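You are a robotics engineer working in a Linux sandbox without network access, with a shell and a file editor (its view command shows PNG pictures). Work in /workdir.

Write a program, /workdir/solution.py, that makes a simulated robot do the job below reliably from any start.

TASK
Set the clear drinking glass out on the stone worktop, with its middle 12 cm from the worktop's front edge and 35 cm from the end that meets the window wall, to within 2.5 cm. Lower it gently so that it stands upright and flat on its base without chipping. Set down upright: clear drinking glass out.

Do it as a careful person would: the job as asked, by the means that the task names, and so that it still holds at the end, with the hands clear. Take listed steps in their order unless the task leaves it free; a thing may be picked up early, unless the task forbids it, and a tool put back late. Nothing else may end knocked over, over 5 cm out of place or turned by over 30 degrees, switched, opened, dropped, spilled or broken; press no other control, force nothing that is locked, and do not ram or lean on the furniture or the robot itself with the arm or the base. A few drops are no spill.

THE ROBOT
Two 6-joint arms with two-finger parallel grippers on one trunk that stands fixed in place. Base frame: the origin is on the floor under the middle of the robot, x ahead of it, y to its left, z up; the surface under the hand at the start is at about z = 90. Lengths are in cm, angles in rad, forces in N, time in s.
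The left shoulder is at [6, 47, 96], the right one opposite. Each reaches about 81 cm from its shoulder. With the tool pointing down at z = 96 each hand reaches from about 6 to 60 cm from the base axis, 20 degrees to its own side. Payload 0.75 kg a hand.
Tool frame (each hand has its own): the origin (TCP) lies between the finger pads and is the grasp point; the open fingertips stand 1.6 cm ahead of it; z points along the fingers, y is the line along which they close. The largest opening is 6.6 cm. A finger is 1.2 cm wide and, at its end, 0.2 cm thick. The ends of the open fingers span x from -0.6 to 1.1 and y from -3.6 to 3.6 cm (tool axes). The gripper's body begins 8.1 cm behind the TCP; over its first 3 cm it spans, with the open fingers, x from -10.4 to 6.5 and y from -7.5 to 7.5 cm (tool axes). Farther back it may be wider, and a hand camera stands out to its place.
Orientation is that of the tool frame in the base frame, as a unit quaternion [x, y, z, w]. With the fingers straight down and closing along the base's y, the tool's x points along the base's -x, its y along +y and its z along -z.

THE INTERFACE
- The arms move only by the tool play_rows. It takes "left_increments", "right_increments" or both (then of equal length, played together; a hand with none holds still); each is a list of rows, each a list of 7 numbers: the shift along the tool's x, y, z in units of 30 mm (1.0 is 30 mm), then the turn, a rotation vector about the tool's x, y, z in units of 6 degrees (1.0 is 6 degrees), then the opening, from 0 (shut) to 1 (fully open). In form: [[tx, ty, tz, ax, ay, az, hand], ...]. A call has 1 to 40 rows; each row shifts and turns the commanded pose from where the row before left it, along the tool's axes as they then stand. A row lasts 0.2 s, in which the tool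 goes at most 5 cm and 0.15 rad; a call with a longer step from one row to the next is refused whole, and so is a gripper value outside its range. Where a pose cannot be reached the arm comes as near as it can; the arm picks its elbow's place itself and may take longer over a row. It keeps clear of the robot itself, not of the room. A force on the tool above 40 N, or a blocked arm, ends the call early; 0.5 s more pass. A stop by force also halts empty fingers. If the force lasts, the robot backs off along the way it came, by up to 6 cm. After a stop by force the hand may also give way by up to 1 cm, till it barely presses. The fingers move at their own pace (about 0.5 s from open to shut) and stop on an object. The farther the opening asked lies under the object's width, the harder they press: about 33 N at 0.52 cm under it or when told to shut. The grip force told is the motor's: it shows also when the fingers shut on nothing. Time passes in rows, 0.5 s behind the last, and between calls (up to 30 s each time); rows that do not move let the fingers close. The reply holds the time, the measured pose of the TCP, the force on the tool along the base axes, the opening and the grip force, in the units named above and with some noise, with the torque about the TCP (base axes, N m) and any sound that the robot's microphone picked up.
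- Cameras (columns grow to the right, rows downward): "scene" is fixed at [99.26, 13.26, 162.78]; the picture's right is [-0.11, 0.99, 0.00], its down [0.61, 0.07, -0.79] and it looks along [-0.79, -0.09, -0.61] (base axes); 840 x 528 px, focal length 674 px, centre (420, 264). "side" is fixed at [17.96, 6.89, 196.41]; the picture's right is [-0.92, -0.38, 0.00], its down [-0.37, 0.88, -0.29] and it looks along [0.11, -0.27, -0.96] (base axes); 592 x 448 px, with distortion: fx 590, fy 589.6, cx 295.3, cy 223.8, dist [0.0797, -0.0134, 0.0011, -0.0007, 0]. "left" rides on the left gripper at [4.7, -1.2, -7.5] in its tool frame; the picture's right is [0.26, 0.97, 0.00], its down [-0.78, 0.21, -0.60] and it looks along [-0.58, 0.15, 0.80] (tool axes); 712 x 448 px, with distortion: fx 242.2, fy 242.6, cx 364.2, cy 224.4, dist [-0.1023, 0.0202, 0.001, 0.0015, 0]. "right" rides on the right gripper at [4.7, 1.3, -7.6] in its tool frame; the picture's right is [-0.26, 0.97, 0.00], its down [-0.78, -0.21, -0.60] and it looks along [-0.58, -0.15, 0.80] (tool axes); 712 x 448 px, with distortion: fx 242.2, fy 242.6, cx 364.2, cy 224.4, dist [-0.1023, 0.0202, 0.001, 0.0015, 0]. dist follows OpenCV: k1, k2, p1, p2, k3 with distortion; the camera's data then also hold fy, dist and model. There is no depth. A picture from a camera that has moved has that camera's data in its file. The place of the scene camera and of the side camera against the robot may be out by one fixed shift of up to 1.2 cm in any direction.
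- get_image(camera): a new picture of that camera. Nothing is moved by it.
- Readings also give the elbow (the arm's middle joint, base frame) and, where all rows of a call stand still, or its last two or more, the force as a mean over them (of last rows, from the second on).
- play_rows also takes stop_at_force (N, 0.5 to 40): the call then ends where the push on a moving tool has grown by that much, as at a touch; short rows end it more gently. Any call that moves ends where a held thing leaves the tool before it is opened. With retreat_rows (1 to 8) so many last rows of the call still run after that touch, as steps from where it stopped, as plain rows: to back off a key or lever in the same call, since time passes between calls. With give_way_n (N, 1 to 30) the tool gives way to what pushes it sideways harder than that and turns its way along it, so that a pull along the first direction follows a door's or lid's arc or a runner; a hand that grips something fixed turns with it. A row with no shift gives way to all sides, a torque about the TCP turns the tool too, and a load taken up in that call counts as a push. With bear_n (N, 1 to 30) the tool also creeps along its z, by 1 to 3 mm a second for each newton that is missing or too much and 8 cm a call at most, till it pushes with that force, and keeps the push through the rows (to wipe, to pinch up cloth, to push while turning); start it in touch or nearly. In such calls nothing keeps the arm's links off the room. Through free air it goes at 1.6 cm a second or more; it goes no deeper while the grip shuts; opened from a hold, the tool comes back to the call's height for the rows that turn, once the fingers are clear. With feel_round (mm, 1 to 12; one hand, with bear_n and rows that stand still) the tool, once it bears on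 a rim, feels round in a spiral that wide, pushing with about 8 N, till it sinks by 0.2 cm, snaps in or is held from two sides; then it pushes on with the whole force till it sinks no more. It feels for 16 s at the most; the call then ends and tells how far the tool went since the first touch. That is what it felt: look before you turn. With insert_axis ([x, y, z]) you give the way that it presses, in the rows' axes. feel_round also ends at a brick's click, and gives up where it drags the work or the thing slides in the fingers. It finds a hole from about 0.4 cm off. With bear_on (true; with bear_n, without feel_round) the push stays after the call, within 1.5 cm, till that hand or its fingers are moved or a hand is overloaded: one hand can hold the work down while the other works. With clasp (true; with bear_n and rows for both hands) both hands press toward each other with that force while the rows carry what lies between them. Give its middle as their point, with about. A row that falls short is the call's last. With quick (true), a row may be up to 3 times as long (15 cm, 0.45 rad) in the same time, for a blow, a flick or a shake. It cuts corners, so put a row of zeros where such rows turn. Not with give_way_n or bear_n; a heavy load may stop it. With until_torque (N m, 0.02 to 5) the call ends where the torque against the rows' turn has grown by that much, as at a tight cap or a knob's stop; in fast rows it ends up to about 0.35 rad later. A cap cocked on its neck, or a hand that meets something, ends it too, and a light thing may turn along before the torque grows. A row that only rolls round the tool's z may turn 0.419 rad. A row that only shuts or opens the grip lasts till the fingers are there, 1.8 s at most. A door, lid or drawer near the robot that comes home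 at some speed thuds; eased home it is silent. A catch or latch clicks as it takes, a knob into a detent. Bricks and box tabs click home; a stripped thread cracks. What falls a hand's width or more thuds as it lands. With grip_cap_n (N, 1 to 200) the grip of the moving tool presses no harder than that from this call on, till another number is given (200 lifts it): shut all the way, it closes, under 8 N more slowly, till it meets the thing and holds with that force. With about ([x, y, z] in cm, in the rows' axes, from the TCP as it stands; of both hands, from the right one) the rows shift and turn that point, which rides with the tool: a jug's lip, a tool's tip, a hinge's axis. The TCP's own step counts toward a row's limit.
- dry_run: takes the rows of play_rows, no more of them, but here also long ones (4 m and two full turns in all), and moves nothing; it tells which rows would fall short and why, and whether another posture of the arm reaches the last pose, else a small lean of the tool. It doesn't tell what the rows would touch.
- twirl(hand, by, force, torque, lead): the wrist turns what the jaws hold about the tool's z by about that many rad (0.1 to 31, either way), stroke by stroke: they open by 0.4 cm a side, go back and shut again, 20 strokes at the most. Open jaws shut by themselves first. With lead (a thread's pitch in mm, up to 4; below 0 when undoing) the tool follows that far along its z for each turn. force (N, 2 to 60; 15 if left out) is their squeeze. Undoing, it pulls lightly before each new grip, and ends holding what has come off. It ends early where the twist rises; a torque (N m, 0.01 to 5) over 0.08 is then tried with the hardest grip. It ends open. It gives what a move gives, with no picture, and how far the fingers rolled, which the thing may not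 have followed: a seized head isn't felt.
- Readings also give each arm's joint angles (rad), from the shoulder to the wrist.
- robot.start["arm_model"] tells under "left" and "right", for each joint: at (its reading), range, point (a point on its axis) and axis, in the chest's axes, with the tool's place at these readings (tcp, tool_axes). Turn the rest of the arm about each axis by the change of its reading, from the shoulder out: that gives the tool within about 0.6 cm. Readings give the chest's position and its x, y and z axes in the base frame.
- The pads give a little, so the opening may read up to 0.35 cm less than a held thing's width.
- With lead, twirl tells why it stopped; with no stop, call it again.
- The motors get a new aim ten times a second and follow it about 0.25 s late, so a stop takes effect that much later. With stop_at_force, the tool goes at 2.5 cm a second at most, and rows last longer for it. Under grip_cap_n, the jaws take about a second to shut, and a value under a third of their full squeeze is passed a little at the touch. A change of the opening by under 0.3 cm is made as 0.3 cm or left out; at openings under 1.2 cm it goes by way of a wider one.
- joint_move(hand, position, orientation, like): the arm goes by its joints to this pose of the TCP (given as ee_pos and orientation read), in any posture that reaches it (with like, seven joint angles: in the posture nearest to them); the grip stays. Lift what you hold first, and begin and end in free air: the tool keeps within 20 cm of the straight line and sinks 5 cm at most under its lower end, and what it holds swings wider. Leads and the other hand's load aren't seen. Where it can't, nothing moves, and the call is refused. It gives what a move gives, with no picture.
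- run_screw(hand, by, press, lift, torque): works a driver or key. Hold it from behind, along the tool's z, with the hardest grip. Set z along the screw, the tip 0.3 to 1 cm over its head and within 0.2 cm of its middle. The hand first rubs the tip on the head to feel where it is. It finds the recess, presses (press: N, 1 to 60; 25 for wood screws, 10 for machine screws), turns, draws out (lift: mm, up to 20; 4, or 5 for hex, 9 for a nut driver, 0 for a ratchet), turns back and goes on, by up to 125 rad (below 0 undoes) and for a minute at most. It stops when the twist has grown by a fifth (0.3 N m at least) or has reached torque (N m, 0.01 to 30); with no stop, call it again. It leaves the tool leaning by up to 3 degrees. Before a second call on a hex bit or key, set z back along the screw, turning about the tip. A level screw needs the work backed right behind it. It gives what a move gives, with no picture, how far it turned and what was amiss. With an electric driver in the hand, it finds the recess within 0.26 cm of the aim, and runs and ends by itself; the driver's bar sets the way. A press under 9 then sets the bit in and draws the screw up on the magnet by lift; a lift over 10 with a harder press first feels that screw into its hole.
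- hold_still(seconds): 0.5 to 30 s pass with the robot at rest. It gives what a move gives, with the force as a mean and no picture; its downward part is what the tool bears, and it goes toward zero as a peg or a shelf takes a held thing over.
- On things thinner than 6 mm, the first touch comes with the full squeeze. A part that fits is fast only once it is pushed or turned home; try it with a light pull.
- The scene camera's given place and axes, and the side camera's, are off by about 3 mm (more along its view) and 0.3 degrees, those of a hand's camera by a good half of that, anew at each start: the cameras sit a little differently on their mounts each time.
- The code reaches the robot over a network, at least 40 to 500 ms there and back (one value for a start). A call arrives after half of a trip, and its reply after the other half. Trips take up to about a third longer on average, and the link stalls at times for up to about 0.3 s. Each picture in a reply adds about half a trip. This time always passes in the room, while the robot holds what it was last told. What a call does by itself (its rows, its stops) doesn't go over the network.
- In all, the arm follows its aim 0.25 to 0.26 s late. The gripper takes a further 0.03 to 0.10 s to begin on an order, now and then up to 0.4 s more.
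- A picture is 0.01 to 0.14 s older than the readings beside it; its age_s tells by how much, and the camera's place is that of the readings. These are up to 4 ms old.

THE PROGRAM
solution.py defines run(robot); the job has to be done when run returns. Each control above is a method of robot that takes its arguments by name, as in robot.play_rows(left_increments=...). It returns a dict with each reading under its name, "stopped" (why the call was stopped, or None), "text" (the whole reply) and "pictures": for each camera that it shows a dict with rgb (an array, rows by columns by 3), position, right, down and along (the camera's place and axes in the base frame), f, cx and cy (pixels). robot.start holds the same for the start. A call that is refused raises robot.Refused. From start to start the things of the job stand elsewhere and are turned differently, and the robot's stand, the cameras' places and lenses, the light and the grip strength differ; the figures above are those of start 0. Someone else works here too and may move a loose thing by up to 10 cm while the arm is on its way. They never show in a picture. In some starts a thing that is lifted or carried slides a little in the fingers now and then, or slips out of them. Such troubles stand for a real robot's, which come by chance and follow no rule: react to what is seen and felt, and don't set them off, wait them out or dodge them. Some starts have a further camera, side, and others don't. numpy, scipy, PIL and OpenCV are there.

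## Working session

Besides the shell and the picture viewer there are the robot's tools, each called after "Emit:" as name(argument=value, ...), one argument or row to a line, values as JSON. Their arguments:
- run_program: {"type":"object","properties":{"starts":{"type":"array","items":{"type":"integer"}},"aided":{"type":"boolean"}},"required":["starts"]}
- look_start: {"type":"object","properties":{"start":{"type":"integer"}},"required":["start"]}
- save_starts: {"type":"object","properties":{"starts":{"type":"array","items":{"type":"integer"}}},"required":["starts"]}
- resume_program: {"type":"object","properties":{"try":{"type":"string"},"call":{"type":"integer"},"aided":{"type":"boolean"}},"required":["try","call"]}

Start 0 reads:
t: 0.0
left_ee_pos: [39.63, 46.97, 103.66]
left_orientation: [0.0, 1.0, 0.001, -0.004]
left_ft_force: [-0.1, 0.0, -0.2]
left_wrist_torque: [0.04, 0.02, 0.03]
left_finger_gap: 6.59
left_gripper_force: 0.0
left_joint angles: [0.002, -0.068, 0.0, 1.728, -0.002, 1.491, 0.002]
left_elbow: [9.91, 47.01, 126.29]
right_ee_pos: [26.38, -39.64, 119.99]
right_orientation: [0.0, 1.0, -0.002, -0.003]
right_ft_force: [-0.9, 0.0, 0.6]
right_wrist_torque: [-0.05, 0.06, 0.04]
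right_finger_gap: 6.59
right_gripper_force: 0.0
right_joint angles: [0.349, -0.356, 0.0, 1.449, -0.002, 2.054, 0.347]
right_elbow: [1.41, -48.7, 126.19]
chest position: [-0.01, -0.0, 95.98]
chest axes: [[1.0, 0.0, 0.0], [0.0, 1.0, 0.0], [0.0, 0.0, 1.0]]
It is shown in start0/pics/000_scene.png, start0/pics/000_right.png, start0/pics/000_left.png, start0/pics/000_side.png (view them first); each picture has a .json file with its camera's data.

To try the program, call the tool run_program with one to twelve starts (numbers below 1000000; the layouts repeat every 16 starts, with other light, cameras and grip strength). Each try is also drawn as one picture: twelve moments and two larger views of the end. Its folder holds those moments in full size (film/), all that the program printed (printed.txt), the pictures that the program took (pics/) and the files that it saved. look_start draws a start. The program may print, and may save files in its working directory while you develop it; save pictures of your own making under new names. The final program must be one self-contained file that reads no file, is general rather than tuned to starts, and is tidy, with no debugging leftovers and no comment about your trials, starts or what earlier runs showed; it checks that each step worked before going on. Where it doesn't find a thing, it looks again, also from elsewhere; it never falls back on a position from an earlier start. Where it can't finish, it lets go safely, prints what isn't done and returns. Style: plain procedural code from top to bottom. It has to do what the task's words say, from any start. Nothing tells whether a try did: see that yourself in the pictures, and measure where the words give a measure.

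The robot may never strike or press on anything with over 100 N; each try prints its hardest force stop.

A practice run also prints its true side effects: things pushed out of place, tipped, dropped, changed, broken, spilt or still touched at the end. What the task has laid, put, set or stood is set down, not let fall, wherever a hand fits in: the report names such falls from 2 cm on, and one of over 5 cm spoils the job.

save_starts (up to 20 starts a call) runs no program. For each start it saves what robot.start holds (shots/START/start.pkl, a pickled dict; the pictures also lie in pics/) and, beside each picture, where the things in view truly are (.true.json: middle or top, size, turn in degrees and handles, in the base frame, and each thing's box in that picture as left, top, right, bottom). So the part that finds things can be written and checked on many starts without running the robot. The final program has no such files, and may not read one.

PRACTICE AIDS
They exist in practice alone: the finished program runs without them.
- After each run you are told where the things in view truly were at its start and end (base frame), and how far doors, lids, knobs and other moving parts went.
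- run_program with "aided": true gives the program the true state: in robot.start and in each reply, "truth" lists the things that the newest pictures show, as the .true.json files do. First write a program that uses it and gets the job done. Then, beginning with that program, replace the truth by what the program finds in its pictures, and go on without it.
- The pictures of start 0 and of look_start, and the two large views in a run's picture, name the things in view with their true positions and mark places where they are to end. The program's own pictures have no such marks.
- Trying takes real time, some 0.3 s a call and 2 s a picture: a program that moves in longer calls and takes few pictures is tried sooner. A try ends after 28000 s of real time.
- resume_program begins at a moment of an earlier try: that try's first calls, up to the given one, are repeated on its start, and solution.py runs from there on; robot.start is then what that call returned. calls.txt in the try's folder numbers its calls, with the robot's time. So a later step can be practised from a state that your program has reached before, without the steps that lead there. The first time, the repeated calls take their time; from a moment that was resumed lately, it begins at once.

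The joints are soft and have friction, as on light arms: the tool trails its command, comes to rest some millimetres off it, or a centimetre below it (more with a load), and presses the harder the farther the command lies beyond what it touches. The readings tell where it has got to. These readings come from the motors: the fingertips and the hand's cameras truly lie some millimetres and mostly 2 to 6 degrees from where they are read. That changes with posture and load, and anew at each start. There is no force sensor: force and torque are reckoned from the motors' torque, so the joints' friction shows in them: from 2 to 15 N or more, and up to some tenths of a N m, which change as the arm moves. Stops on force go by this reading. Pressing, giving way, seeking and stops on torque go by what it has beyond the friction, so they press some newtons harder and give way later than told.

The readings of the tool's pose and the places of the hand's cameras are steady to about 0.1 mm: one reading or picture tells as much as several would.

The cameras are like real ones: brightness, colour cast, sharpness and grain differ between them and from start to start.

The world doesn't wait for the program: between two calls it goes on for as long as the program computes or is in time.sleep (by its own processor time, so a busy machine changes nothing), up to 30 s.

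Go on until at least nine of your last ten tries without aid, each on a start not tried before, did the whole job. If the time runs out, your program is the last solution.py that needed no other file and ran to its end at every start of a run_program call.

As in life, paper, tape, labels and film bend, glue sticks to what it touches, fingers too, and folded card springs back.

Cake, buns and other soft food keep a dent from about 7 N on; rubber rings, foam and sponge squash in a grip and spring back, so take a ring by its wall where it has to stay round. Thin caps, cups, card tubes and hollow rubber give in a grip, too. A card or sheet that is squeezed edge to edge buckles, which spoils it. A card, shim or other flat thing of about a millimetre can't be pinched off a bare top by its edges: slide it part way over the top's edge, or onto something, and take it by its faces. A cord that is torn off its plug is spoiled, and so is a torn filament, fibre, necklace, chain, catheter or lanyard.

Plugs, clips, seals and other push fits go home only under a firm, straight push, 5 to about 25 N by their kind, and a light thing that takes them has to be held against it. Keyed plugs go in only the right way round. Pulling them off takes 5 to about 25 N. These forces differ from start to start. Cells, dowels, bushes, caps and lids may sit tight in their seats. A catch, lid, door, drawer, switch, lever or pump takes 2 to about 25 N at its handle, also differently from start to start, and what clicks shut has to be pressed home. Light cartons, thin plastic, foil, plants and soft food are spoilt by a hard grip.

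```bash
cd /workdir; ls -laR . | head -50; cat start0/pics/*.json; nproc; python3 -V
```

```text
.:
total 16
drwxr-xr-x  4 agent agent 4096 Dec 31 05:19 .
drwxr-xr-x 22 root  root  4096 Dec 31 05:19 ..
drwxr-xr-x  2 agent agent 4096 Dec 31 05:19 pics
drwxr-xr-x  3 agent agent 4096 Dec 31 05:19 start0

./pics:
total 8
drwxr-xr-x 2 agent agent 4096 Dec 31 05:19 .
drwxr-xr-x 4 agent agent 4096 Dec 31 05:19 ..

./start0:
total 12
drwxr-xr-x 3 agent agent 4096 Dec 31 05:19 .
drwxr-xr-x 4 agent agent 4096 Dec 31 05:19 ..
drwxr-xr-x 2 agent agent 4096 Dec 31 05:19 pics

./start0/pics:
total 1976
drwxr-xr-x 2 agent agent   4096 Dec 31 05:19 .
drwxr-xr-x 3 agent agent   4096 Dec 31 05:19 ..
-rw-r--r-- 1 agent agent    273 Jan  1  1970 000_left.json
-rw-r--r-- 1 agent agent 443022 Jan  1  1970 000_left.png
-rw-r--r-- 1 agent agent    276 Jan  1  1970 000_right.json
-rw-r--r-- 1 agent agent 459287 Jan  1  1970 000_right.png
-rw-r--r-- 1 agent agent    196 Jan  1  1970 000_scene.json
-rw-r--r-- 1 agent agent 653973 Jan  1  1970 000_scene.png
-rw-r--r-- 1 agent agent    274 Jan  1  1970 000_side.json
-rw-r--r-- 1 agent agent 430829 Jan  1  1970 000_side.png
{"position": [34.97, 45.59, 111.18], "right": [-0.2551, 0.9669, 0.0036], "down": [0.7801, 0.2036, 0.5915], "along": [0.5712, 0.1537, -0.8062], "f": 242.2, "cx": 364.2, "cy": 224.4, "fy": 242.6, "dist": [-0.1023, 0.0202, 0.001, 0.0015, 0], "model": "radial", "age_s": 0.097}{"position": [21.76, -38.48, 127.45], "right": [0.2569, 0.9664, -0.0038], "down": [0.7782, -0.2046, 0.5938], "along": [0.5731, -0.1555, -0.8046], "f": 242.2, "cx": 364.2, "cy": 224.4, "fy": 242.6, "dist": [-0.1023, 0.0202, 0.001, 0.0015, 0], "model": "radial", "age_s": 0.081}{"position": [99.26, 13.26, 162.78], "right": [-0.1136, 0.9935, 0.0], "down": [0.6081, 0.0695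, -0.7908], "along": [-0.7857, -0.0898, -0.6121], "f": 674.1, "cx": 420.0, "cy": 264.0, "age_s": 0.087}{"position": [17.96, 6.89, 196.41], "right": [-0.9237, -0.383, 0.0], "down": [-0.3662, 0.8831, -0.2932], "along": [0.1123, -0.2708, -0.9561], "f": 590.0, "cx": 295.3, "cy": 223.8, "fy": 589.6, "dist": [0.0797, -0.0134, 0.0011, -0.0007, 0], "model": "radial", "age_s": 0.081}2
Python 3.13.15
```

View /workdir/start0/pics/000_scene.png

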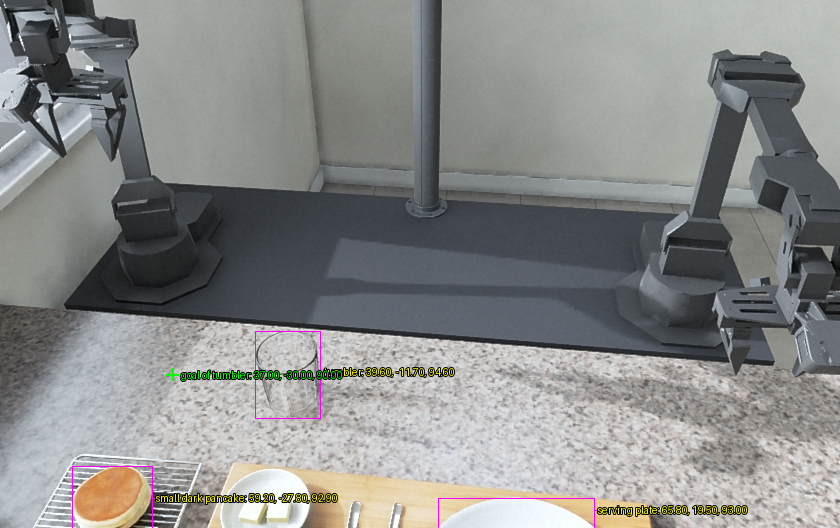

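View /workdir/start0/pics/000_right.png

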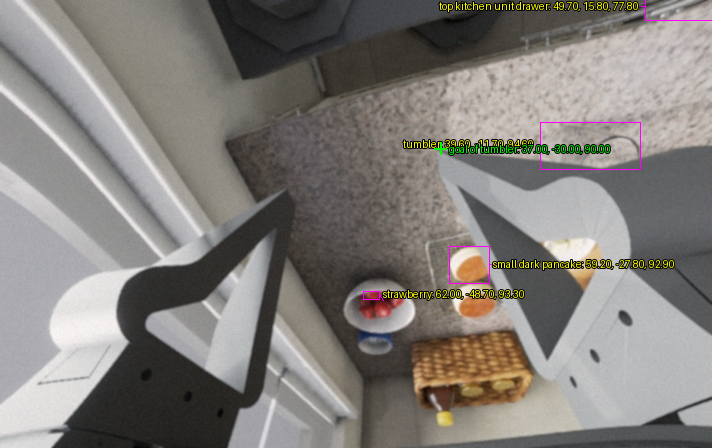

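View /workdir/start0/pics/000_left.png

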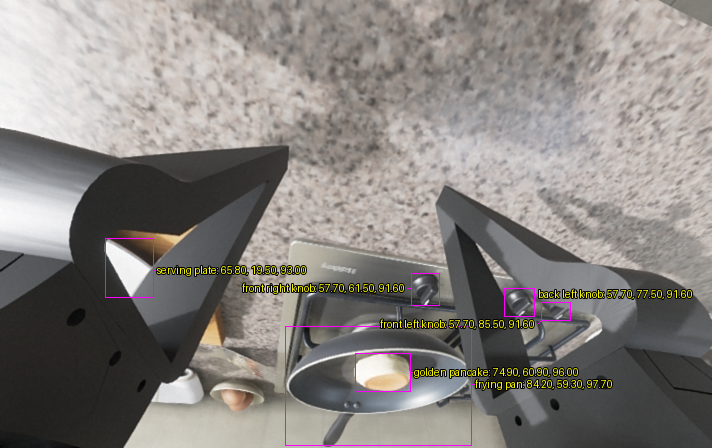

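View /workdir/start0/pics/000_side.png

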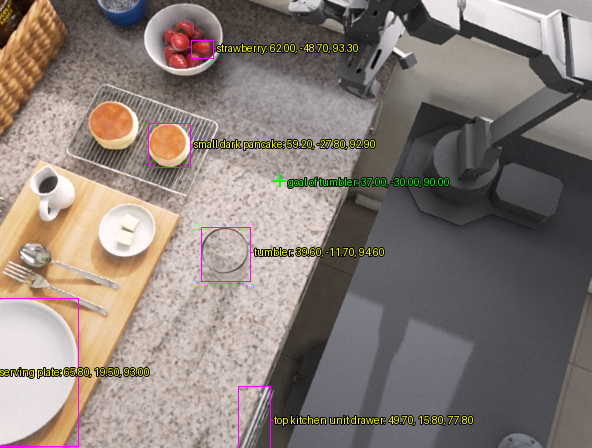

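Emit:
save_starts(
  starts=[0,1,2,3,4,5,6,7,8,9,10,11,12,13,14,15,16,17,18,19],
)

```text
shots/0: start.pkl, pics/000_scene.true.json, pics/000_right.true.json, pics/000_left.true.json, pics/000_side.true.json
shots/1: start.pkl, pics/000_scene.true.json, pics/000_right.true.json, pics/000_left.true.json, pics/000_side.true.json
shots/2: start.pkl, pics/000_scene.true.json, pics/000_right.true.json, pics/000_left.true.json, pics/000_side.true.json
shots/3: start.pkl, pics/000_scene.true.json, pics/000_right.true.json, pics/000_left.true.json, pics/000_side.true.json
shots/4: start.pkl, pics/000_scene.true.json, pics/000_right.true.json, pics/000_left.true.json, pics/000_side.true.json
shots/5: start.pkl, pics/000_scene.true.json, pics/000_right.true.json, pics/000_left.true.json, pics/000_side.true.json
shots/6: start.pkl, pics/000_scene.true.json, pics/000_right.true.json, pics/000_left.true.json, pics/000_side.true.json
shots/7: start.pkl, pics/000_scene.true.json, pics/000_right.true.json, pics/000_left.true.json, pics/000_side.true.json
shots/8: start.pkl, pics/000_scene.true.json, pics/000_right.true.json, pics/000_left.true.json, pics/000_side.true.json
shots/9: start.pkl, pics/000_scene.true.json, pics/000_right.true.json, pics/000_left.true.json, pics/000_side.true.json
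shots/10: start.pkl, pics/000_scene.true.json, pics/000_right.true.json, pics/000_left.true.json, pics/000_side.true.json
shots/11: start.pkl, pics/000_scene.true.json, pics/000_right.true.json, pics/000_left.true.json, pics/000_side.true.json
shots/12: start.pkl, pics/000_scene.true.json, pics/000_right.true.json, pics/000_left.true.json, pics/000_side.true.json
shots/13: start.pkl, pics/000_scene.true.json, pics/000_right.true.json, pics/000_left.true.json, pics/000_side.true.json
shots/14: start.pkl, pics/000_scene.true.json, pics/000_right.true.json, pics/000_left.true.json, pics/000_side.true.json
shots/15: start.pkl, pics/000_scene.true.json, pics/000_right.true.json, pics/000_left.true.json, pics/000_side.true.json
shots/16: start.pkl, pics/000_scene.true.json, pics/000_right.true.json, pics/000_left.true.json, pics/000_side.true.json
shots/17: start.pkl, pics/000_scene.true.json, pics/000_right.true.json, pics/000_left.true.json, pics/000_side.true.json
shots/18: start.pkl, pics/000_scene.true.json, pics/000_right.true.json, pics/000_left.true.json, pics/000_side.true.json
shots/19: start.pkl, pics/000_scene.true.json, pics/000_right.true.json, pics/000_left.true.json, pics/000_side.true.json
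```

```bash
cd /workdir; ls shots/0 shots/0/pics; cat shots/0/pics/000_scene.true.json; echo; cat shots/0/pics/000_right.true.json; python3 -c "
import pickle
d=pickle.load(open('shots/0/start.pkl','rb'))
for k,v in d.items():
    if k=='pictures':
        for c,p in v.items(): print(c,{a:(b if a!='rgb' else b.shape) for a,b in p.items()})
    else: print(k,repr(v))
"; pip list 2>/dev/null
```

```text
shots/0:
pics
start.pkl

shots/0/pics:
000_left.json
000_left.png
000_left.true.json
000_right.json
000_right.png
000_right.true.json
000_scene.json
000_scene.png
000_scene.true.json
000_side.json
000_side.png
000_side.true.json
{"time_s": 0.0, "things": [{"name": "tumbler", "centre": [39.6, -11.7, 94.6], "size": [8.0, 7.8, 9.2], "yaw": -152.0, "tilt": 0, "foot_top_z": [90.0, 99.2], "box": [255, 331, 320, 418]}, {"name": "front worktop", "top": [38.5, 35.0, 90.0], "size": [130.0, 23.0], "yaw": -90.0}, {"name": "front right knob", "centre": [57.7, 61.5, 91.6], "handles": [[57.7, 61.5, 92.3]], "moves": "turns", "axis": [0.0, 0.0, 1.0], "pivot": [57.7, 61.5, 90.6], "now": 0.0, "shut_open": [0.0, 160.0]}, {"name": "back left knob", "centre": [57.7, 77.5, 91.6], "handles": [[57.7, 77.5, 92.3]], "moves": "turns", "axis": [0.0, 0.0, 1.0], "pivot": [57.7, 77.5, 90.6], "now": 0.0, "shut_open": [0.0, 160.0]}, {"name": "golden pancake", "centre": [74.9, 60.9, 96.0], "corners": [[78.3, 63.7, 95.0], [73.5, 64.9, 95.0], [70.9, 59.2, 97.2], [77.1, 56.8, 95.0]], "top_z": 97.7}, {"name": "serving plate", "centre": [65.8, 19.5, 93.0], "size": [23.4, 23.4, 2.5], "yaw": -90.0, "tilt": 0, "foot_top_z": [91.8, 94.3], "box": [438, 498, 594, 528]}, {"name": "top kitchen unit drawer", "centre": [49.7, 15.8, 77.8], "handles": [[25.2, 15.8, 79.6]], "moves": "slides", "axis": [-1.0, 0.0, 0.0], "now":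 0.0, "shut_open": [0.0, 47.5]}, {"name": "frying pan", "centre": [84.2, 59.3, 97.7], "size": [46.5, 28.1, 7.4], "yaw": -4.0, "tilt": 0, "foot_top_z": [94.0, 101.4], "handles": [[98.9, 58.3, 99.2]]}, {"name": "front left knob", "centre": [57.7, 85.5, 91.6], "handles": [[57.7, 85.5, 92.3]], "moves": "turns", "axis": [0.0, 0.0, 1.0], "pivot": [57.7, 85.5, 90.6], "now": 0.0, "shut_open": [0.0, 160.0]}, {"name": "small dark pancake", "centre": [59.2, -27.8, 92.9], "corners": [[61.9, -24.9, 93.0], [56.5, -24.7, 92.1], [56.8, -30.8, 92.1], [61.8, -30.7, 92.1]], "top_z": 94.4, "box": [72, 466, 152, 528]}, {"name": "strawberry", "centre": [62.0, -48.7, 93.3], "size": [4.0, 3.4, 3.2], "yaw": -157.0, "tilt": 7, "foot_top_z": [91.4, 95.1]}]}
{"time_s": 0.0, "things": [{"name": "tumbler", "centre": [39.6, -11.7, 94.6], "size": [8.0, 7.8, 9.2], "yaw": -152.0, "tilt": 0, "foot_top_z": [90.0, 99.2], "box": [540, 122, 640, 169]}, {"name": "front worktop", "top": [38.5, 35.0, 90.0], "size": [130.0, 23.0], "yaw": -90.0}, {"name": "front right knob", "centre": [57.7, 61.5, 91.6], "handles": [[57.7, 61.5, 92.3]], "moves": "turns", "axis": [0.0, 0.0, 1.0], "pivot": [57.7, 61.5, 90.6], "now": 0.0, "shut_open": [0.0, 160.0]}, {"name": "back left knob", "centre": [57.7, 77.5, 91.6], "handles": [[57.7, 77.5, 92.3]], "moves": "turns", "axis": [0.0, 0.0, 1.0], "pivot": [57.7, 77.5, 90.6], "now": 0.0, "shut_open": [0.0, 160.0]}, {"name": "golden pancake", "centre": [74.9, 60.9, 96.0], "corners": [[78.3, 63.7, 95.0], [73.5, 64.9, 95.0], [70.9, 59.2, 97.2], [77.1, 56.8, 95.0]], "top_z": 97.7}, {"name": "serving plate", "centre": [65.8, 19.5, 93.0], "size": [23.4, 23.4, 2.5], "yaw": -90.0, "tilt": 0, "foot_top_z": [91.8, 94.3]}, {"name": "top kitchen unit drawer", "centre": [49.7, 15.8, 77.8], "handles":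 [[25.2, 15.8, 79.6]], "moves": "slides", "axis": [-1.0, 0.0, 0.0], "now": 0.0, "shut_open": [0.0, 47.5], "box": [645, -23, 760, 20]}, {"name": "frying pan", "centre": [84.2, 59.3, 97.7], "size": [46.5, 28.1, 7.4], "yaw": -4.0, "tilt": 0, "foot_top_z": [94.0, 101.4], "handles": [[98.9, 58.3, 99.2]]}, {"name": "front left knob", "centre": [57.7, 85.5, 91.6], "handles": [[57.7, 85.5, 92.3]], "moves": "turns", "axis": [0.0, 0.0, 1.0], "pivot": [57.7, 85.5, 90.6], "now": 0.0, "shut_open": [0.0, 160.0]}, {"name": "small dark pancake", "centre": [59.2, -27.8, 92.9], "corners": [[61.9, -24.9, 93.0], [56.5, -24.7, 92.1], [56.8, -30.8, 92.1], [61.8, -30.7, 92.1]], "top_z": 94.4, "box": [449, 246, 489, 283]}, {"name": "strawberry", "centre": [62.0, -48.7, 93.3], "size": [4.0, 3.4, 3.2], "yaw": -157.0, "tilt": 7, "foot_top_z": [91.4, 95.1], "box": [363, 291, 379, 299]}]}stopped None
text 't: 0.0\nleft_ee_pos: [39.63, 46.97, 103.66]\nleft_orientation: [0.0, 1.0, 0.001, -0.004]\nleft_ft_force: [-0.1, 0.0, -0.2]\nleft_wrist_torque: [0.04, 0.02, 0.03]\nleft_finger_gap: 6.59\nleft_gripper_force: 0.0\nleft_joint angles: [0.002, -0.068, 0.0, 1.728, -0.002, 1.491, 0.002]\nleft_elbow: [9.91, 47.01, 126.29]\nright_ee_pos: [26.38, -39.64, 119.99]\nright_orientation: [0.0, 1.0, -0.002, -0.003]\nright_ft_force: [-0.9, 0.0, 0.6]\nright_wrist_torque: [-0.05, 0.06, 0.04]\nright_finger_gap: 6.59\nright_gripper_force: 0.0\nright_joint angles: [0.349, -0.356, 0.0, 1.449, -0.002, 2.054, 0.347]\nright_elbow: [1.41, -48.7, 126.19]\nchest position: [-0.01, -0.0, 95.98]\nchest axes: [[1.0, 0.0, 0.0], [0.0, 1.0, 0.0], [0.0, 0.0, 1.0]]'
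t 0.0
left_ee_pos [39.63, 46.97, 103.66]
left_orientation [0.0, 1.0, 0.001, -0.004]
left_ft_force [-0.1, 0.0, -0.2]
left_wrist_torque [0.04, 0.02, 0.03]
left_finger_gap 6.59
left_gripper_force 0.0
left_joint angles [0.002, -0.068, 0.0, 1.728, -0.002, 1.491, 0.002]
left_elbow [9.91, 47.01, 126.29]
right_ee_pos [26.38, -39.64, 119.99]
right_orientation [0.0, 1.0, -0.002, -0.003]
right_ft_force [-0.9, 0.0, 0.6]
right_wrist_torque [-0.05, 0.06, 0.04]
right_finger_gap 6.59
right_gripper_force 0.0
right_joint angles [0.349, -0.356, 0.0, 1.449, -0.002, 2.054, 0.347]
right_elbow [1.41, -48.7, 126.19]
chest position [-0.01, -0.0, 95.98]
chest axes [[1.0, 0.0, 0.0], [0.0, 1.0, 0.0], [0.0, 0.0, 1.0]]
scene {'position': array([ 99.26,  13.26, 162.78]), 'right': array([-0.1136,  0.9935,  0.    ]), 'down': array([ 0.6081,  0.0695, -0.7908]), 'along': array([-0.7857, -0.0898, -0.6121]), 'f': 674.1, 'cx': 420.0, 'cy': 264.0, 'age_s': 0.087, 'rgb': (528, 840, 3)}
right {'position': array([ 21.76, -38.48, 127.45]), 'right': array([ 0.2569,  0.9664, -0.0038]), 'down': array([ 0.7782, -0.2046,  0.5938]), 'along': array([ 0.5731, -0.1555, -0.8046]), 'f': 242.2, 'cx': 364.2, 'cy': 224.4, 'fy': 242.6, 'dist': array([-0.1023,  0.0202,  0.001 ,  0.0015,  0.    ]), 'model': 'radial', 'age_s': 0.081, 'rgb': (448, 712, 3)}
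left {'position': array([ 34.97,  45.59, 111.18]), 'right': array([-0.2551,  0.9669,  0.0036]), 'down': array([0.7801, 0.2036, 0.5915]), 'along': array([ 0.5712,  0.1537, -0.8062]), 'f': 242.2, 'cx': 364.2, 'cy': 224.4, 'fy': 242.6, 'dist': array([-0.1023,  0.0202,  0.001 ,  0.0015,  0.    ]), 'model': 'radial', 'age_s': 0.097, 'rgb': (448, 712, 3)}
side {'position': array([ 17.96,   6.89, 196.41]), 'right': array([-0.9237, -0.383 ,  0.    ]), 'down': array([-0.3662,  0.8831, -0.2932]), 'along': array([ 0.1123, -0.2708, -0.9561]), 'f': 590.0, 'cx': 295.3, 'cy': 223.8, 'fy': 589.6, 'dist': array([ 0.0797, -0.0134,  0.0011, -0.0007,  0.    ]), 'model': 'radial', 'age_s': 0.081, 'rgb': (448, 592, 3)}
arm_model {'left': {'at': [0.00175, -0.06772, 0.0, 1.7284, -0.00122, 1.48999, 0.00105], 'range': [[-3.05433, 3.05433], [-1.81514, 1.22173], [0.0, 0.0], [0.03491, 3.10669], [-3.05433, 3.05433], [-1.8326, 2.19911], [-3.05433, 3.05433]], 'point': [[6.0, 47.0, -4.81], [6.0, 47.0, 0.0], [6.0, 47.0, 0.0], [9.91, 46.99, 30.33], [29.83, 46.96, 28.54], [39.79, 46.94, 27.64], [39.7, 46.96, 17.17]], 'axis': [[0.0, 0.0, -1.0], [0.0017, 1.0, 0.0], [0.0, 0.0, 0.0], [0.0017, 1.0, 0.0], [-0.996, 0.0017, 0.0898], [0.0018, 1.0, 0.0012], [0.0091, -0.0012, 1.0]], 'slides': [False, False, False, False, False, False, False], 'tcp': [39.62, 46.97, 7.67], 'tool_axes': [[-1.0, -0.0002, 0.0083], [-0.0001, 1.0, 0.0012], [-0.0083, 0.0012, -1.0]]}, 'right': {'at': [0.34819, -0.35535, 0.0, 1.44897, -0.00087, 2.05495, 0.34732], 'range': [[-3.05433, 3.05433], [-1.81514, 1.22173], [0.0, 0.0], [0.03491, 3.10669], [-3.05433, 3.05433], [-1.8326, 2.19911], [-3.05433, 3.05433]], 'point': [[6.0, -47.0, -4.8], [6.0, -47.0, 0.0], [6.0, -47.0, 0.0], [1.44, -48.66, 30.2], [18.14, -42.59, 39.38], [26.49, -39.56, 43.97],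 [26.42, -39.6, 33.5]], 'axis': [[0.0, 0.0, 1.0], [-0.3413, 0.94, 0.0], [0.0, 0.0, 0.0], [-0.3413, 0.94, 0.0], [0.835, 0.3031, 0.4592], [-0.3408, 0.9401, -0.0008], [-0.0063, -0.0032, -1.0]], 'slides': [False, False, False, False, False, False, False], 'tcp': [26.37, -39.63, 24.0], 'tool_axes': [[-1.0, 0.0004, 0.0055], [0.0003, 1.0, -0.0032], [-0.0055, -0.0032, -1.0]]}}
```

```bash
cd /workdir; python3 -c "
import pickle,json,glob
for s in range(20):
    d=pickle.load(open(f'shots/{s}/start.pkl','rb'))
    print(s,list(d['pictures']),d['left_ee_pos'],d['right_ee_pos'],d['chest position'] if 'chest position' in d else '')
    for c in ('scene','side'):
        if c in d['pictures']:
            p=d['pictures'][c]; print('   ',c,p['position'],p['along'],p['f'],p['rgb'].shape)
    seen={}
    for f in glob.glob(f'shots/{s}/pics/*.true.json'):
        t=json.load(open(f))
        for o in (t if isinstance(t,list) else t.get('things',t)):
            if 'tumbler' in str(o) or 'glass' in str(o): print('   ',f.split('_')[-1],o)
"
```

```text
0 ['scene', 'right', 'left', 'side'] [39.63, 46.97, 103.66] [26.38, -39.64, 119.99] [-0.01, -0.0, 95.98]
    scene [ 99.26  13.26 162.78] [-0.7857 -0.0898 -0.6121] 674.1 (528, 840, 3)
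    side [ 17.96   6.89 196.41] [ 0.1123 -0.2708 -0.9561] 590.0 (448, 592, 3)
    side.true.json {'name': 'tumbler', 'centre': [39.6, -11.7, 94.6], 'size': [8.0, 7.8, 9.2], 'yaw': -152.0, 'tilt': 0, 'foot_top_z': [90.0, 99.2], 'box': [201, 227, 250, 281]}
    scene.true.json {'name': 'tumbler', 'centre': [39.6, -11.7, 94.6], 'size': [8.0, 7.8, 9.2], 'yaw': -152.0, 'tilt': 0, 'foot_top_z': [90.0, 99.2], 'box': [255, 331, 320, 418]}
    right.true.json {'name': 'tumbler', 'centre': [39.6, -11.7, 94.6], 'size': [8.0, 7.8, 9.2], 'yaw': -152.0, 'tilt': 0, 'foot_top_z': [90.0, 99.2], 'box': [540, 122, 640, 169]}
    left.true.json {'name': 'tumbler', 'centre': [39.6, -11.7, 94.6], 'size': [8.0, 7.8, 9.2], 'yaw': -152.0, 'tilt': 0, 'foot_top_z': [90.0, 99.2]}
1 ['scene', 'right', 'left', 'side'] [39.68, 46.99, 111.6] [38.96, -41.26, 111.94] [0.0, -0.01, 96.01]
    scene [-20.85 -41.28 159.46] [ 0.6987  0.407  -0.5884] 725.3 (528, 840, 3)
    side [ 65.21  -9.68 190.54] [-0.2811  0.1086 -0.9535] 458.2 (448, 592, 3)
    side.true.json {'name': 'tumbler', 'centre': [49.0, -12.8, 94.6], 'size': [8.0, 7.8, 9.2], 'yaw': -89.0, 'tilt': 0, 'foot_top_z': [90.0, 99.2], 'box': [231, 274, 272, 317]}
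    scene.true.json {'name': 'tumbler', 'centre': [49.0, -12.8, 94.6], 'size': [8.0, 7.8, 9.2], 'yaw': -89.0, 'tilt': 0, 'foot_top_z': [90.0, 99.2], 'box': [466, 281, 527, 368]}
    right.true.json {'name': 'tumbler', 'centre': [49.0, -12.8, 94.6], 'size': [8.0, 7.8, 9.2], 'yaw': -89.0, 'tilt': 0, 'foot_top_z': [90.0, 99.2], 'box': [584, 91, 741, 178]}
    left.true.json {'name': 'tumbler', 'centre': [49.0, -12.8, 94.6], 'size': [8.0, 7.8, 9.2], 'yaw': -89.0, 'tilt': 0, 'foot_top_z': [90.0, 99.2]}
2 ['scene', 'right', 'left', 'side'] [39.6, 46.95, 103.67] [24.8, -33.75, 118.87] [0.0, 0.0, 95.99]
    scene [ 79.18   8.15 177.57] [-0.5929 -0.0312 -0.8047] 677.4 (528, 840, 3)
    side [  9.31   2.8  191.82] [ 0.2005 -0.0057 -0.9797] 461.1 (448, 592, 3)
    side.true.json {'name': 'tumbler', 'centre': [38.8, -6.6, 94.6], 'size': [8.0, 7.8, 9.2], 'yaw': 102.0, 'tilt': 0, 'foot_top_z': [90.0, 99.2], 'box': [320, 157, 359, 202]}
    scene.true.json {'name': 'tumbler', 'centre': [38.8, -6.6, 94.6], 'size': [8.0, 7.8, 9.2], 'yaw': 102.0, 'tilt': 0, 'foot_top_z': [90.0, 99.2], 'box': [289, 337, 353, 418]}
    right.true.json {'name': 'tumbler', 'centre': [38.8, -6.6, 94.6], 'size': [8.0, 7.8, 9.2], 'yaw': 102.0, 'tilt': 0, 'foot_top_z': [90.0, 99.2], 'box': [532, 114, 633, 170]}
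    left.true.json {'name': 'tumbler', 'centre': [38.8, -6.6, 94.6], 'size': [8.0, 7.8, 9.2], 'yaw': 102.0, 'tilt': 0, 'foot_top_z': [90.0, 99.2]}
3 ['scene', 'right', 'left', 'side'] [39.66, 46.99, 110.31] [30.45, -38.96, 110.63] [-0.01, -0.01, 96.0]
    scene [ 93.    31.09 161.23] [-0.7425 -0.2767 -0.61  ] 675.4 (528, 840, 3)
    side [  0.89  15.38 191.81] [ 0.3951 -0.1162 -0.9112] 473.0 (448, 592, 3)
    side.true.json {'name': 'tumbler', 'centre': [35.2, -18.3, 94.6], 'size': [8.0, 7.8, 9.2], 'yaw': 35.0, 'tilt': 0, 'foot_top_z': [90.0, 99.2], 'box': [380, 202, 422, 249]}
    scene.true.json {'name': 'tumbler', 'centre': [35.2, -18.3, 94.6], 'size': [8.0, 7.8, 9.2], 'yaw': 35.0, 'tilt': 0, 'foot_top_z': [90.0, 99.2], 'box': [197, 286, 262, 368]}
    right.true.json {'name': 'tumbler', 'centre': [35.2, -18.3, 94.6], 'size': [8.0, 7.8, 9.2], 'yaw': 35.0, 'tilt': 0, 'foot_top_z': [90.0, 99.2], 'box': [519, 53, 686, 159]}
    left.true.json {'name': 'tumbler', 'centre': [35.2, -18.3, 94.6], 'size': [8.0, 7.8, 9.2], 'yaw': 35.0, 'tilt': 0, 'foot_top_z': [90.0, 99.2]}
4 ['scene', 'right', 'left', 'side'] [39.67, 47.03, 112.5] [32.57, -43.07, 112.95] [-0.01, -0.01, 96.01]
    scene [-36.44 -26.78 158.3 ] [ 0.8046  0.2422 -0.5422] 725.3 (528, 840, 3)
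    side [ 27.57  15.14 196.79] [ 0.0418 -0.3571 -0.9331] 590.0 (448, 592, 3)
    side.true.json {'name': 'tumbler', 'centre': [41.2, -10.0, 94.6], 'size': [8.0, 7.8, 9.2], 'yaw': -67.0, 'tilt': 0, 'foot_top_z': [90.0, 99.2], 'box': [209, 260, 257, 314]}
    scene.true.json {'name': 'tumbler', 'centre': [41.2, -10.0, 94.6], 'size': [8.0, 7.8, 9.2], 'yaw': -67.0, 'tilt': 0, 'foot_top_z': [90.0, 99.2], 'box': [439, 289, 497, 373]}
    right.true.json {'name': 'tumbler', 'centre': [41.2, -10.0, 94.6], 'size': [8.0, 7.8, 9.2], 'yaw': -67.0, 'tilt': 0, 'foot_top_z': [90.0, 99.2], 'box': [605, 93, 741, 162]}
    left.true.json {'name': 'tumbler', 'centre': [41.2, -10.0, 94.6], 'size': [8.0, 7.8, 9.2], 'yaw': -67.0, 'tilt': 0, 'foot_top_z': [90.0, 99.2]}
5 ['scene', 'right', 'left', 'side'] [39.65, 47.07, 110.41] [40.46, -42.56, 110.83] [-0.0, -0.01, 95.99]
    scene [-14.26 -34.29 169.05] [ 0.635   0.3373 -0.695 ] 725.3 (528, 840, 3)
    side [ 74.07   1.58 189.58] [-0.3973  0.0047 -0.9177] 435.4 (448, 592, 3)
    side.true.json {'name': 'tumbler', 'centre': [49.6, -4.7, 94.6], 'size': [8.0, 7.8, 9.2], 'yaw': -24.0, 'tilt': 0, 'foot_top_z': [90.0, 99.2], 'box': [246, 268, 284, 312]}
    scene.true.json {'name': 'tumbler', 'centre': [49.6, -4.7, 94.6], 'size': [8.0, 7.8, 9.2], 'yaw': -24.0, 'tilt': 0, 'foot_top_z': [90.0, 99.2], 'box': [415, 250, 474, 333]}
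    right.true.json {'name': 'tumbler', 'centre': [49.6, -4.7, 94.6], 'size': [8.0, 7.8, 9.2], 'yaw': -24.0, 'tilt': 0, 'foot_top_z': [90.0, 99.2], 'box': [647, 60, 745, 143]}
    left.true.json {'name': 'tumbler', 'centre': [49.6, -4.7, 94.6], 'size': [8.0, 7.8, 9.2], 'yaw': -24.0, 'tilt': 0, 'foot_top_z': [90.0, 99.2]}
6 ['scene', 'right', 'left', 'side'] [39.6, 47.05, 103.71] [26.34, -32.56, 119.89] [0.0, -0.0, 95.98]
    scene [ 75.55  63.2  152.4 ] [-0.4975 -0.6426 -0.5828] 634.7 (528, 840, 3)
    side [  0.41  -5.4  188.16] [ 0.3517  0.0702 -0.9335] 499.5 (448, 592, 3)
    side.true.json {'name': 'tumbler', 'centre': [37.4, -7.8, 94.6], 'size': [8.0, 7.8, 9.2], 'yaw': 112.0, 'tilt': 0, 'foot_top_z': [90.0, 99.2], 'box': [325, 196, 366, 248]}
    scene.true.json {'name': 'tumbler', 'centre': [37.4, -7.8, 94.6], 'size': [8.0, 7.8, 9.2], 'yaw': 112.0, 'tilt': 0, 'foot_top_z': [90.0, 99.2], 'box': [302, 228, 356, 304]}
    right.true.json {'name': 'tumbler', 'centre': [37.4, -7.8, 94.6], 'size': [8.0, 7.8, 9.2], 'yaw': 112.0, 'tilt': 0, 'foot_top_z': [90.0, 99.2], 'box': [515, 104, 614, 161]}
    left.true.json {'name': 'tumbler', 'centre': [37.4, -7.8, 94.6], 'size': [8.0, 7.8, 9.2], 'yaw': 112.0, 'tilt': 0, 'foot_top_z': [90.0, 99.2]}
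7 ['scene', 'right', 'left', 'side'] [28.96, 1.69, 107.15] [35.05, -39.07, 111.57] [-0.0, -0.0, 96.0]
    scene [ 75.19  18.04 145.69] [-0.6599 -0.4692 -0.5868] 725.3 (528, 840, 3)
    side [  7.93 -17.1  172.99] [ 0.3438  0.0069 -0.939 ] 590.0 (448, 592, 3)
    side.true.json {'name': 'tumbler', 'centre': [43.4, -5.5, 94.6], 'size': [8.0, 7.8, 9.2], 'yaw': -8.0, 'tilt': 0, 'foot_top_z': [90.0, 99.2], 'box': [187, 137, 247, 211]}
    scene.true.json {'name': 'tumbler', 'centre': [43.4, -5.5, 94.6], 'size': [8.0, 7.8, 9.2], 'yaw': -8.0, 'tilt': 0, 'foot_top_z': [90.0, 99.2], 'box': [362, 399, 460, 528]}
    right.true.json {'name': 'tumbler', 'centre': [43.4, -5.5, 94.6], 'size': [8.0, 7.8, 9.2], 'yaw': -8.0, 'tilt': 0, 'foot_top_z': [90.0, 99.2], 'box': [637, 26, 749, 135]}
    left.true.json {'name': 'tumbler', 'centre': [43.4, -5.5, 94.6], 'size': [8.0, 7.8, 9.2], 'yaw': -8.0, 'tilt': 0, 'foot_top_z': [90.0, 99.2], 'box': [216, 206, 296, 311]}
8 ['scene', 'right', 'left', 'side'] [29.02, 0.91, 107.39] [27.28, -31.77, 117.99] [0.01, -0.0, 96.01]
    scene [ 58.4  -46.36 159.13] [-0.4133  0.4916 -0.7665] 713.4 (528, 840, 3)
    side [  9.46 -13.55 171.61] [ 0.3185  0.0074 -0.9479] 590.0 (448, 592, 3)
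    side.true.json {'name': 'tumbler', 'centre': [42.4, -2.8, 94.6], 'size': [8.0, 7.8, 9.2], 'yaw': 34.0, 'tilt': 0, 'foot_top_z': [90.0, 99.2], 'box': [186, 136, 247, 209]}
    scene.true.json {'name': 'tumbler', 'centre': [42.4, -2.8, 94.6], 'size': [8.0, 7.8, 9.2], 'yaw': 34.0, 'tilt': 0, 'foot_top_z': [90.0, 99.2], 'box': [527, 278, 610, 382]}
    right.true.json {'name': 'tumbler', 'centre': [42.4, -2.8, 94.6], 'size': [8.0, 7.8, 9.2], 'yaw': 34.0, 'tilt': 0, 'foot_top_z': [90.0, 99.2], 'box': [517, 133, 608, 171]}
    left.true.json {'name': 'tumbler', 'centre': [42.4, -2.8, 94.6], 'size': [8.0, 7.8, 9.2], 'yaw': 34.0, 'tilt': 0, 'foot_top_z': [90.0, 99.2], 'box': [269, 197, 353, 300]}
9 ['scene', 'right', 'left', 'side'] [39.57, 46.97, 103.66] [28.09, -31.06, 119.02] [-0.01, 0.01, 95.99]
    scene [101.87  22.42 162.96] [-0.7644 -0.1953 -0.6145] 687.4 (528, 840, 3)
    side [ 57.49 -13.33 190.7 ] [-0.2662 -0.032  -0.9634] 590.0 (448, 592, 3)
    side.true.json {'name': 'tumbler', 'centre': [48.5, -2.1, 94.6], 'size': [8.0, 7.8, 9.2], 'yaw': 165.0, 'tilt': 0, 'foot_top_z': [90.0, 99.2], 'box': [348, 308, 403, 361]}
    scene.true.json {'name': 'tumbler', 'centre': [48.5, -2.1, 94.6], 'size': [8.0, 7.8, 9.2], 'yaw': 165.0, 'tilt': 0, 'foot_top_z': [90.0, 99.2], 'box': [302, 356, 367, 448]}
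    right.true.json {'name': 'tumbler', 'centre': [48.5, -2.1, 94.6], 'size': [8.0, 7.8, 9.2], 'yaw': 165.0, 'tilt': 0, 'foot_top_z': [90.0, 99.2]}
    left.true.json {'name': 'tumbler', 'centre': [48.5, -2.1, 94.6], 'size': [8.0, 7.8, 9.2], 'yaw': 165.0, 'tilt': 0, 'foot_top_z': [90.0, 99.2]}
10 ['scene', 'right', 'left', 'side'] [39.57, 46.96, 103.66] [29.51, -29.66, 117.57] [-0.01, 0.01, 96.02]
    scene [ 88.22   9.42 170.23] [-0.7013 -0.0527 -0.7109] 657.7 (528, 840, 3)
    side [ -4.88   1.14 189.45] [ 0.382   0.022  -0.9239] 512.9 (448, 592, 3)
    side.true.json {'name': 'tumbler', 'centre': [34.7, -5.1, 94.6], 'size': [8.0, 7.8, 9.2], 'yaw': 116.0, 'tilt': 0, 'foot_top_z': [90.0, 99.2], 'box': [319, 194, 361, 247]}
    scene.true.json {'name': 'tumbler', 'centre': [34.7, -5.1, 94.6], 'size': [8.0, 7.8, 9.2], 'yaw': 116.0, 'tilt': 0, 'foot_top_z': [90.0, 99.2], 'box': [310, 324, 370, 407]}
    right.true.json {'name': 'tumbler', 'centre': [34.7, -5.1, 94.6], 'size': [8.0, 7.8, 9.2], 'yaw': 116.0, 'tilt': 0, 'foot_top_z': [90.0, 99.2], 'box': [530, 20, 675, 123]}
    left.true.json {'name': 'tumbler', 'centre': [34.7, -5.1, 94.6], 'size': [8.0, 7.8, 9.2], 'yaw': 116.0, 'tilt': 0, 'foot_top_z': [90.0, 99.2]}
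11 ['scene', 'right', 'left', 'side'] [39.61, 47.0, 109.11] [39.81, -38.66, 109.51] [-0.0, 0.01, 96.01]
    scene [  1.57  68.63 162.51] [ 0.4069 -0.6783 -0.6119] 718.4 (528, 840, 3)
    side [ 63.12   1.9  188.78] [-0.3943  0.0274 -0.9186] 439.1 (448, 592, 3)
    side.true.json {'name': 'tumbler', 'centre': [36.9, -2.8, 94.6], 'size': [8.0, 7.8, 9.2], 'yaw': -161.0, 'tilt': 0, 'foot_top_z': [90.0, 99.2], 'box': [242, 262, 280, 306]}
    scene.true.json {'name': 'tumbler', 'centre': [36.9, -2.8, 94.6], 'size': [8.0, 7.8, 9.2], 'yaw': -161.0, 'tilt': 0, 'foot_top_z': [90.0, 99.2], 'box': [438, 253, 495, 334]}
    right.true.json {'name': 'tumbler', 'centre': [36.9, -2.8, 94.6], 'size': [8.0, 7.8, 9.2], 'yaw': -161.0, 'tilt': 0, 'foot_top_z': [90.0, 99.2], 'box': [683, -23, 760, 29]}
    left.true.json {'name': 'tumbler', 'centre': [36.9, -2.8, 94.6], 'size': [8.0, 7.8, 9.2], 'yaw': -161.0, 'tilt': 0, 'foot_top_z': [90.0, 99.2]}
12 ['scene', 'right', 'left', 'side'] [39.67, 46.96, 109.05] [34.68, -36.52, 109.53] [0.0, 0.0, 95.99]
    scene [ 11.8   76.55 155.34] [ 0.262  -0.7875 -0.5579] 679.3 (528, 840, 3)
    side [  7.91  -3.39 192.37] [ 0.2331  0.0473 -0.9713] 477.0 (448, 592, 3)
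    side.true.json {'name': 'tumbler', 'centre': [38.2, -2.5, 94.6], 'size': [8.0, 7.8, 9.2], 'yaw': 37.0, 'tilt': 0, 'foot_top_z': [90.0, 99.2], 'box': [299, 172, 339, 218]}
    scene.true.json {'name': 'tumbler', 'centre': [38.2, -2.5, 94.6], 'size': [8.0, 7.8, 9.2], 'yaw': 37.0, 'tilt': 0, 'foot_top_z': [90.0, 99.2], 'box': [395, 252, 449, 327]}
    right.true.json {'name': 'tumbler', 'centre': [38.2, -2.5, 94.6], 'size': [8.0, 7.8, 9.2], 'yaw': 37.0, 'tilt': 0, 'foot_top_z': [90.0, 99.2], 'box': [653, 19, 751, 127]}
    left.true.json {'name': 'tumbler', 'centre': [38.2, -2.5, 94.6], 'size': [8.0, 7.8, 9.2], 'yaw': 37.0, 'tilt': 0, 'foot_top_z': [90.0, 99.2]}
13 ['scene', 'right', 'left', 'side'] [39.44, 61.52, 106.11] [28.23, -30.92, 118.49] [0.0, -0.01, 95.99]
    scene [-11.96 -34.43 169.56] [ 0.5352  0.433  -0.7253] 725.3 (528, 840, 3)
    side [ 66.34  11.12 194.35] [-0.3423  0.0065 -0.9396] 416.3 (448, 592, 3)
    side.true.json {'name': 'tumbler', 'centre': [46.3, -1.0, 94.6], 'size': [8.0, 7.8, 9.2], 'yaw': -31.0, 'tilt': 0, 'foot_top_z': [90.0, 99.2], 'box': [225, 264, 261, 303]}
    scene.true.json {'name': 'tumbler', 'centre': [46.3, -1.0, 94.6], 'size': [8.0, 7.8, 9.2], 'yaw': -31.0, 'tilt': 0, 'foot_top_z': [90.0, 99.2], 'box': [469, 240, 529, 324]}
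    right.true.json {'name': 'tumbler', 'centre': [46.3, -1.0, 94.6], 'size': [8.0, 7.8, 9.2], 'yaw': -31.0, 'tilt': 0, 'foot_top_z': [90.0, 99.2], 'box': [549, 157, 569, 161]}
    left.true.json {'name': 'tumbler', 'centre': [46.3, -1.0, 94.6], 'size': [8.0, 7.8, 9.2], 'yaw': -31.0, 'tilt': 0, 'foot_top_z': [90.0, 99.2]}
14 ['scene', 'right', 'left', 'side'] [39.66, 46.95, 111.35] [36.5, -34.28, 111.75] [0.01, 0.01, 96.01]
    scene [ 85.84  -4.03 175.45] [-0.5614  0.1009 -0.8214] 676.7 (528, 840, 3)
    side [  5.57   5.48 187.84] [ 0.3559  0.0044 -0.9345] 461.2 (448, 592, 3)
    side.true.json {'name': 'tumbler', 'centre': [46.4, -11.0, 94.6], 'size': [8.0, 7.8, 9.2], 'yaw': 18.0, 'tilt': 0, 'foot_top_z': [90.0, 99.2], 'box': [357, 178, 398, 226]}
    scene.true.json {'name': 'tumbler', 'centre': [46.4, -11.0, 94.6], 'size': [8.0, 7.8, 9.2], 'yaw': 18.0, 'tilt': 0, 'foot_top_z': [90.0, 99.2], 'box': [272, 334, 340, 417]}
    right.true.json {'name': 'tumbler', 'centre': [46.4, -11.0, 94.6], 'size': [8.0, 7.8, 9.2], 'yaw': 18.0, 'tilt': 0, 'foot_top_z': [90.0, 99.2], 'box': [541, 101, 689, 173]}
    left.true.json {'name': 'tumbler', 'centre': [46.4, -11.0, 94.6], 'size': [8.0, 7.8, 9.2], 'yaw': 18.0, 'tilt': 0, 'foot_top_z': [90.0, 99.2]}
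15 ['scene', 'right', 'left', 'side'] [39.61, 46.92, 103.6] [26.71, -38.62, 120.24] [-0.0, 0.02, 96.02]
    scene [  7.82  67.82 165.56] [ 0.2986 -0.6672 -0.6824] 599.9 (528, 840, 3)
    side [ -2.83   7.14 227.32] [ 0.2888 -0.0477 -0.9562] 590.0 (448, 592, 3)
    side.true.json {'name': 'tumbler', 'centre': [39.1, -14.7, 94.6], 'size': [8.0, 7.8, 9.2], 'yaw': 49.0, 'tilt': 0, 'foot_top_z': [90.0, 99.2], 'box': [340, 187, 376, 229]}
    scene.true.json {'name': 'tumbler', 'centre': [39.1, -14.7, 94.6], 'size': [8.0, 7.8, 9.2], 'yaw': 49.0, 'tilt': 0, 'foot_top_z': [90.0, 99.2], 'box': [432, 185, 476, 249]}
    right.true.json {'name': 'tumbler', 'centre': [39.1, -14.7, 94.6], 'size': [8.0, 7.8, 9.2], 'yaw': 49.0, 'tilt': 0, 'foot_top_z': [90.0, 99.2], 'box': [513, 118, 607, 165]}
    left.true.json {'name': 'tumbler', 'centre': [39.1, -14.7, 94.6], 'size': [8.0, 7.8, 9.2], 'yaw': 49.0, 'tilt': 0, 'foot_top_z': [90.0, 99.2]}
16 ['scene', 'right', 'left', 'side'] [39.64, 46.95, 103.68] [26.11, -32.72, 117.7] [0.01, -0.0, 95.99]
    scene [-16.91 -14.23 176.7 ] [ 0.5547  0.1558 -0.8173] 725.3 (528, 840, 3)
    side [ 28.8   22.63 192.27] [-0.0038 -0.4538 -0.8911] 590.0 (448, 592, 3)
    side.true.json {'name': 'tumbler', 'centre': [39.6, -11.7, 94.6], 'size': [8.0, 7.8, 9.2], 'yaw': -152.0, 'tilt': 0, 'foot_top_z': [90.0, 99.2], 'box': [209, 272, 257, 330]}
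    scene.true.json {'name': 'tumbler', 'centre': [39.6, -11.7, 94.6], 'size': [8.0, 7.8, 9.2], 'yaw': -152.0, 'tilt': 0, 'foot_top_z': [90.0, 99.2], 'box': [484, 238, 547, 321]}
    right.true.json {'name': 'tumbler', 'centre': [39.6, -11.7, 94.6], 'size': [8.0, 7.8, 9.2], 'yaw': -152.0, 'tilt': 0, 'foot_top_z': [90.0, 99.2], 'box': [513, 135, 602, 162]}
    left.true.json {'name': 'tumbler', 'centre': [39.6, -11.7, 94.6], 'size': [8.0, 7.8, 9.2], 'yaw': -152.0, 'tilt': 0, 'foot_top_z': [90.0, 99.2]}
17 ['scene', 'right', 'left', 'side'] [29.99, 46.98, 115.84] [29.79, -34.32, 116.33] [-0.0, 0.0, 96.0]
    scene [ 92.66  56.38 148.73] [-0.7371 -0.5211 -0.4302] 725.3 (528, 840, 3)
    side [ 63.86  -2.51 188.77] [-0.3066  0.0603 -0.9499] 443.3 (448, 592, 3)
    side.true.json {'name': 'tumbler', 'centre': [49.0, -12.8, 94.6], 'size': [8.0, 7.8, 9.2], 'yaw': -89.0, 'tilt': 0, 'foot_top_z': [90.0, 99.2], 'box': [206, 283, 249, 326]}
    scene.true.json {'name': 'tumbler', 'centre': [49.0, -12.8, 94.6], 'size': [8.0, 7.8, 9.2], 'yaw': -89.0, 'tilt': 0, 'foot_top_z': [90.0, 99.2], 'box': [128, 340, 201, 434]}
    right.true.json {'name': 'tumbler', 'centre': [49.0, -12.8, 94.6], 'size': [8.0, 7.8, 9.2], 'yaw': -89.0, 'tilt': 0, 'foot_top_z': [90.0, 99.2], 'box': [535, 160, 551, 163]}
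    left.true.json {'name': 'tumbler', 'centre': [49.0, -12.8, 94.6], 'size': [8.0, 7.8, 9.2], 'yaw': -89.0, 'tilt': 0, 'foot_top_z': [90.0, 99.2]}
18 ['scene', 'right', 'left', 'side'] [39.74, 46.96, 113.55] [35.15, -37.49, 114.04] [-0.02, 0.01, 95.99]
    scene [ 85.37 -46.3  151.49] [-0.6307  0.5213 -0.5749] 725.3 (528, 840, 3)
    side [  2.25  15.32 191.41] [ 0.3709 -0.0944 -0.9239] 467.7 (448, 592, 3)
    side.true.json {'name': 'tumbler', 'centre': [38.8, -6.6, 94.6], 'size': [8.0, 7.8, 9.2], 'yaw': 102.0, 'tilt': 0, 'foot_top_z': [90.0, 99.2], 'box': [331, 194, 369, 240]}
    scene.true.json {'name': 'tumbler', 'centre': [38.8, -6.6, 94.6], 'size': [8.0, 7.8, 9.2], 'yaw': 102.0, 'tilt': 0, 'foot_top_z': [90.0, 99.2], 'box': [394, 299, 466, 401]}
    right.true.json {'name': 'tumbler', 'centre': [38.8, -6.6, 94.6], 'size': [8.0, 7.8, 9.2], 'yaw': 102.0, 'tilt': 0, 'foot_top_z': [90.0, 99.2], 'box': [595, -7, 756, 115]}
    left.true.json {'name': 'tumbler', 'centre': [38.8, -6.6, 94.6], 'size': [8.0, 7.8, 9.2], 'yaw': 102.0, 'tilt': 0, 'foot_top_z': [90.0, 99.2]}
19 ['scene', 'right', 'left', 'side'] [39.71, 47.01, 111.77] [31.77, -33.93, 112.15] [0.01, 0.02, 96.0]
    scene [ 95.01 -20.38 158.12] [-0.7273  0.2744 -0.629 ] 688.7 (528, 840, 3)
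    side [ 19.67   7.76 195.78] [ 0.1163  0.0306 -0.9927] 485.0 (448, 592, 3)
    side.true.json {'name': 'tumbler', 'centre': [35.2, -18.3, 94.6], 'size': [8.0, 7.8, 9.2], 'yaw': 35.0, 'tilt': 0, 'foot_top_z': [90.0, 99.2], 'box': [416, 219, 466, 260]}
    scene.true.json {'name': 'tumbler', 'centre': [35.2, -18.3, 94.6], 'size': [8.0, 7.8, 9.2], 'yaw': 35.0, 'tilt': 0, 'foot_top_z': [90.0, 99.2], 'box': [216, 326, 290, 423]}
    right.true.json {'name': 'tumbler', 'centre': [35.2, -18.3, 94.6], 'size': [8.0, 7.8, 9.2], 'yaw': 35.0, 'tilt': 0, 'foot_top_z': [90.0, 99.2], 'box': [471, 59, 605, 165]}
    left.true.json {'name': 'tumbler', 'centre': [35.2, -18.3, 94.6], 'size': [8.0, 7.8, 9.2], 'yaw': 35.0, 'tilt': 0, 'foot_top_z': [90.0, 99.2]}
```

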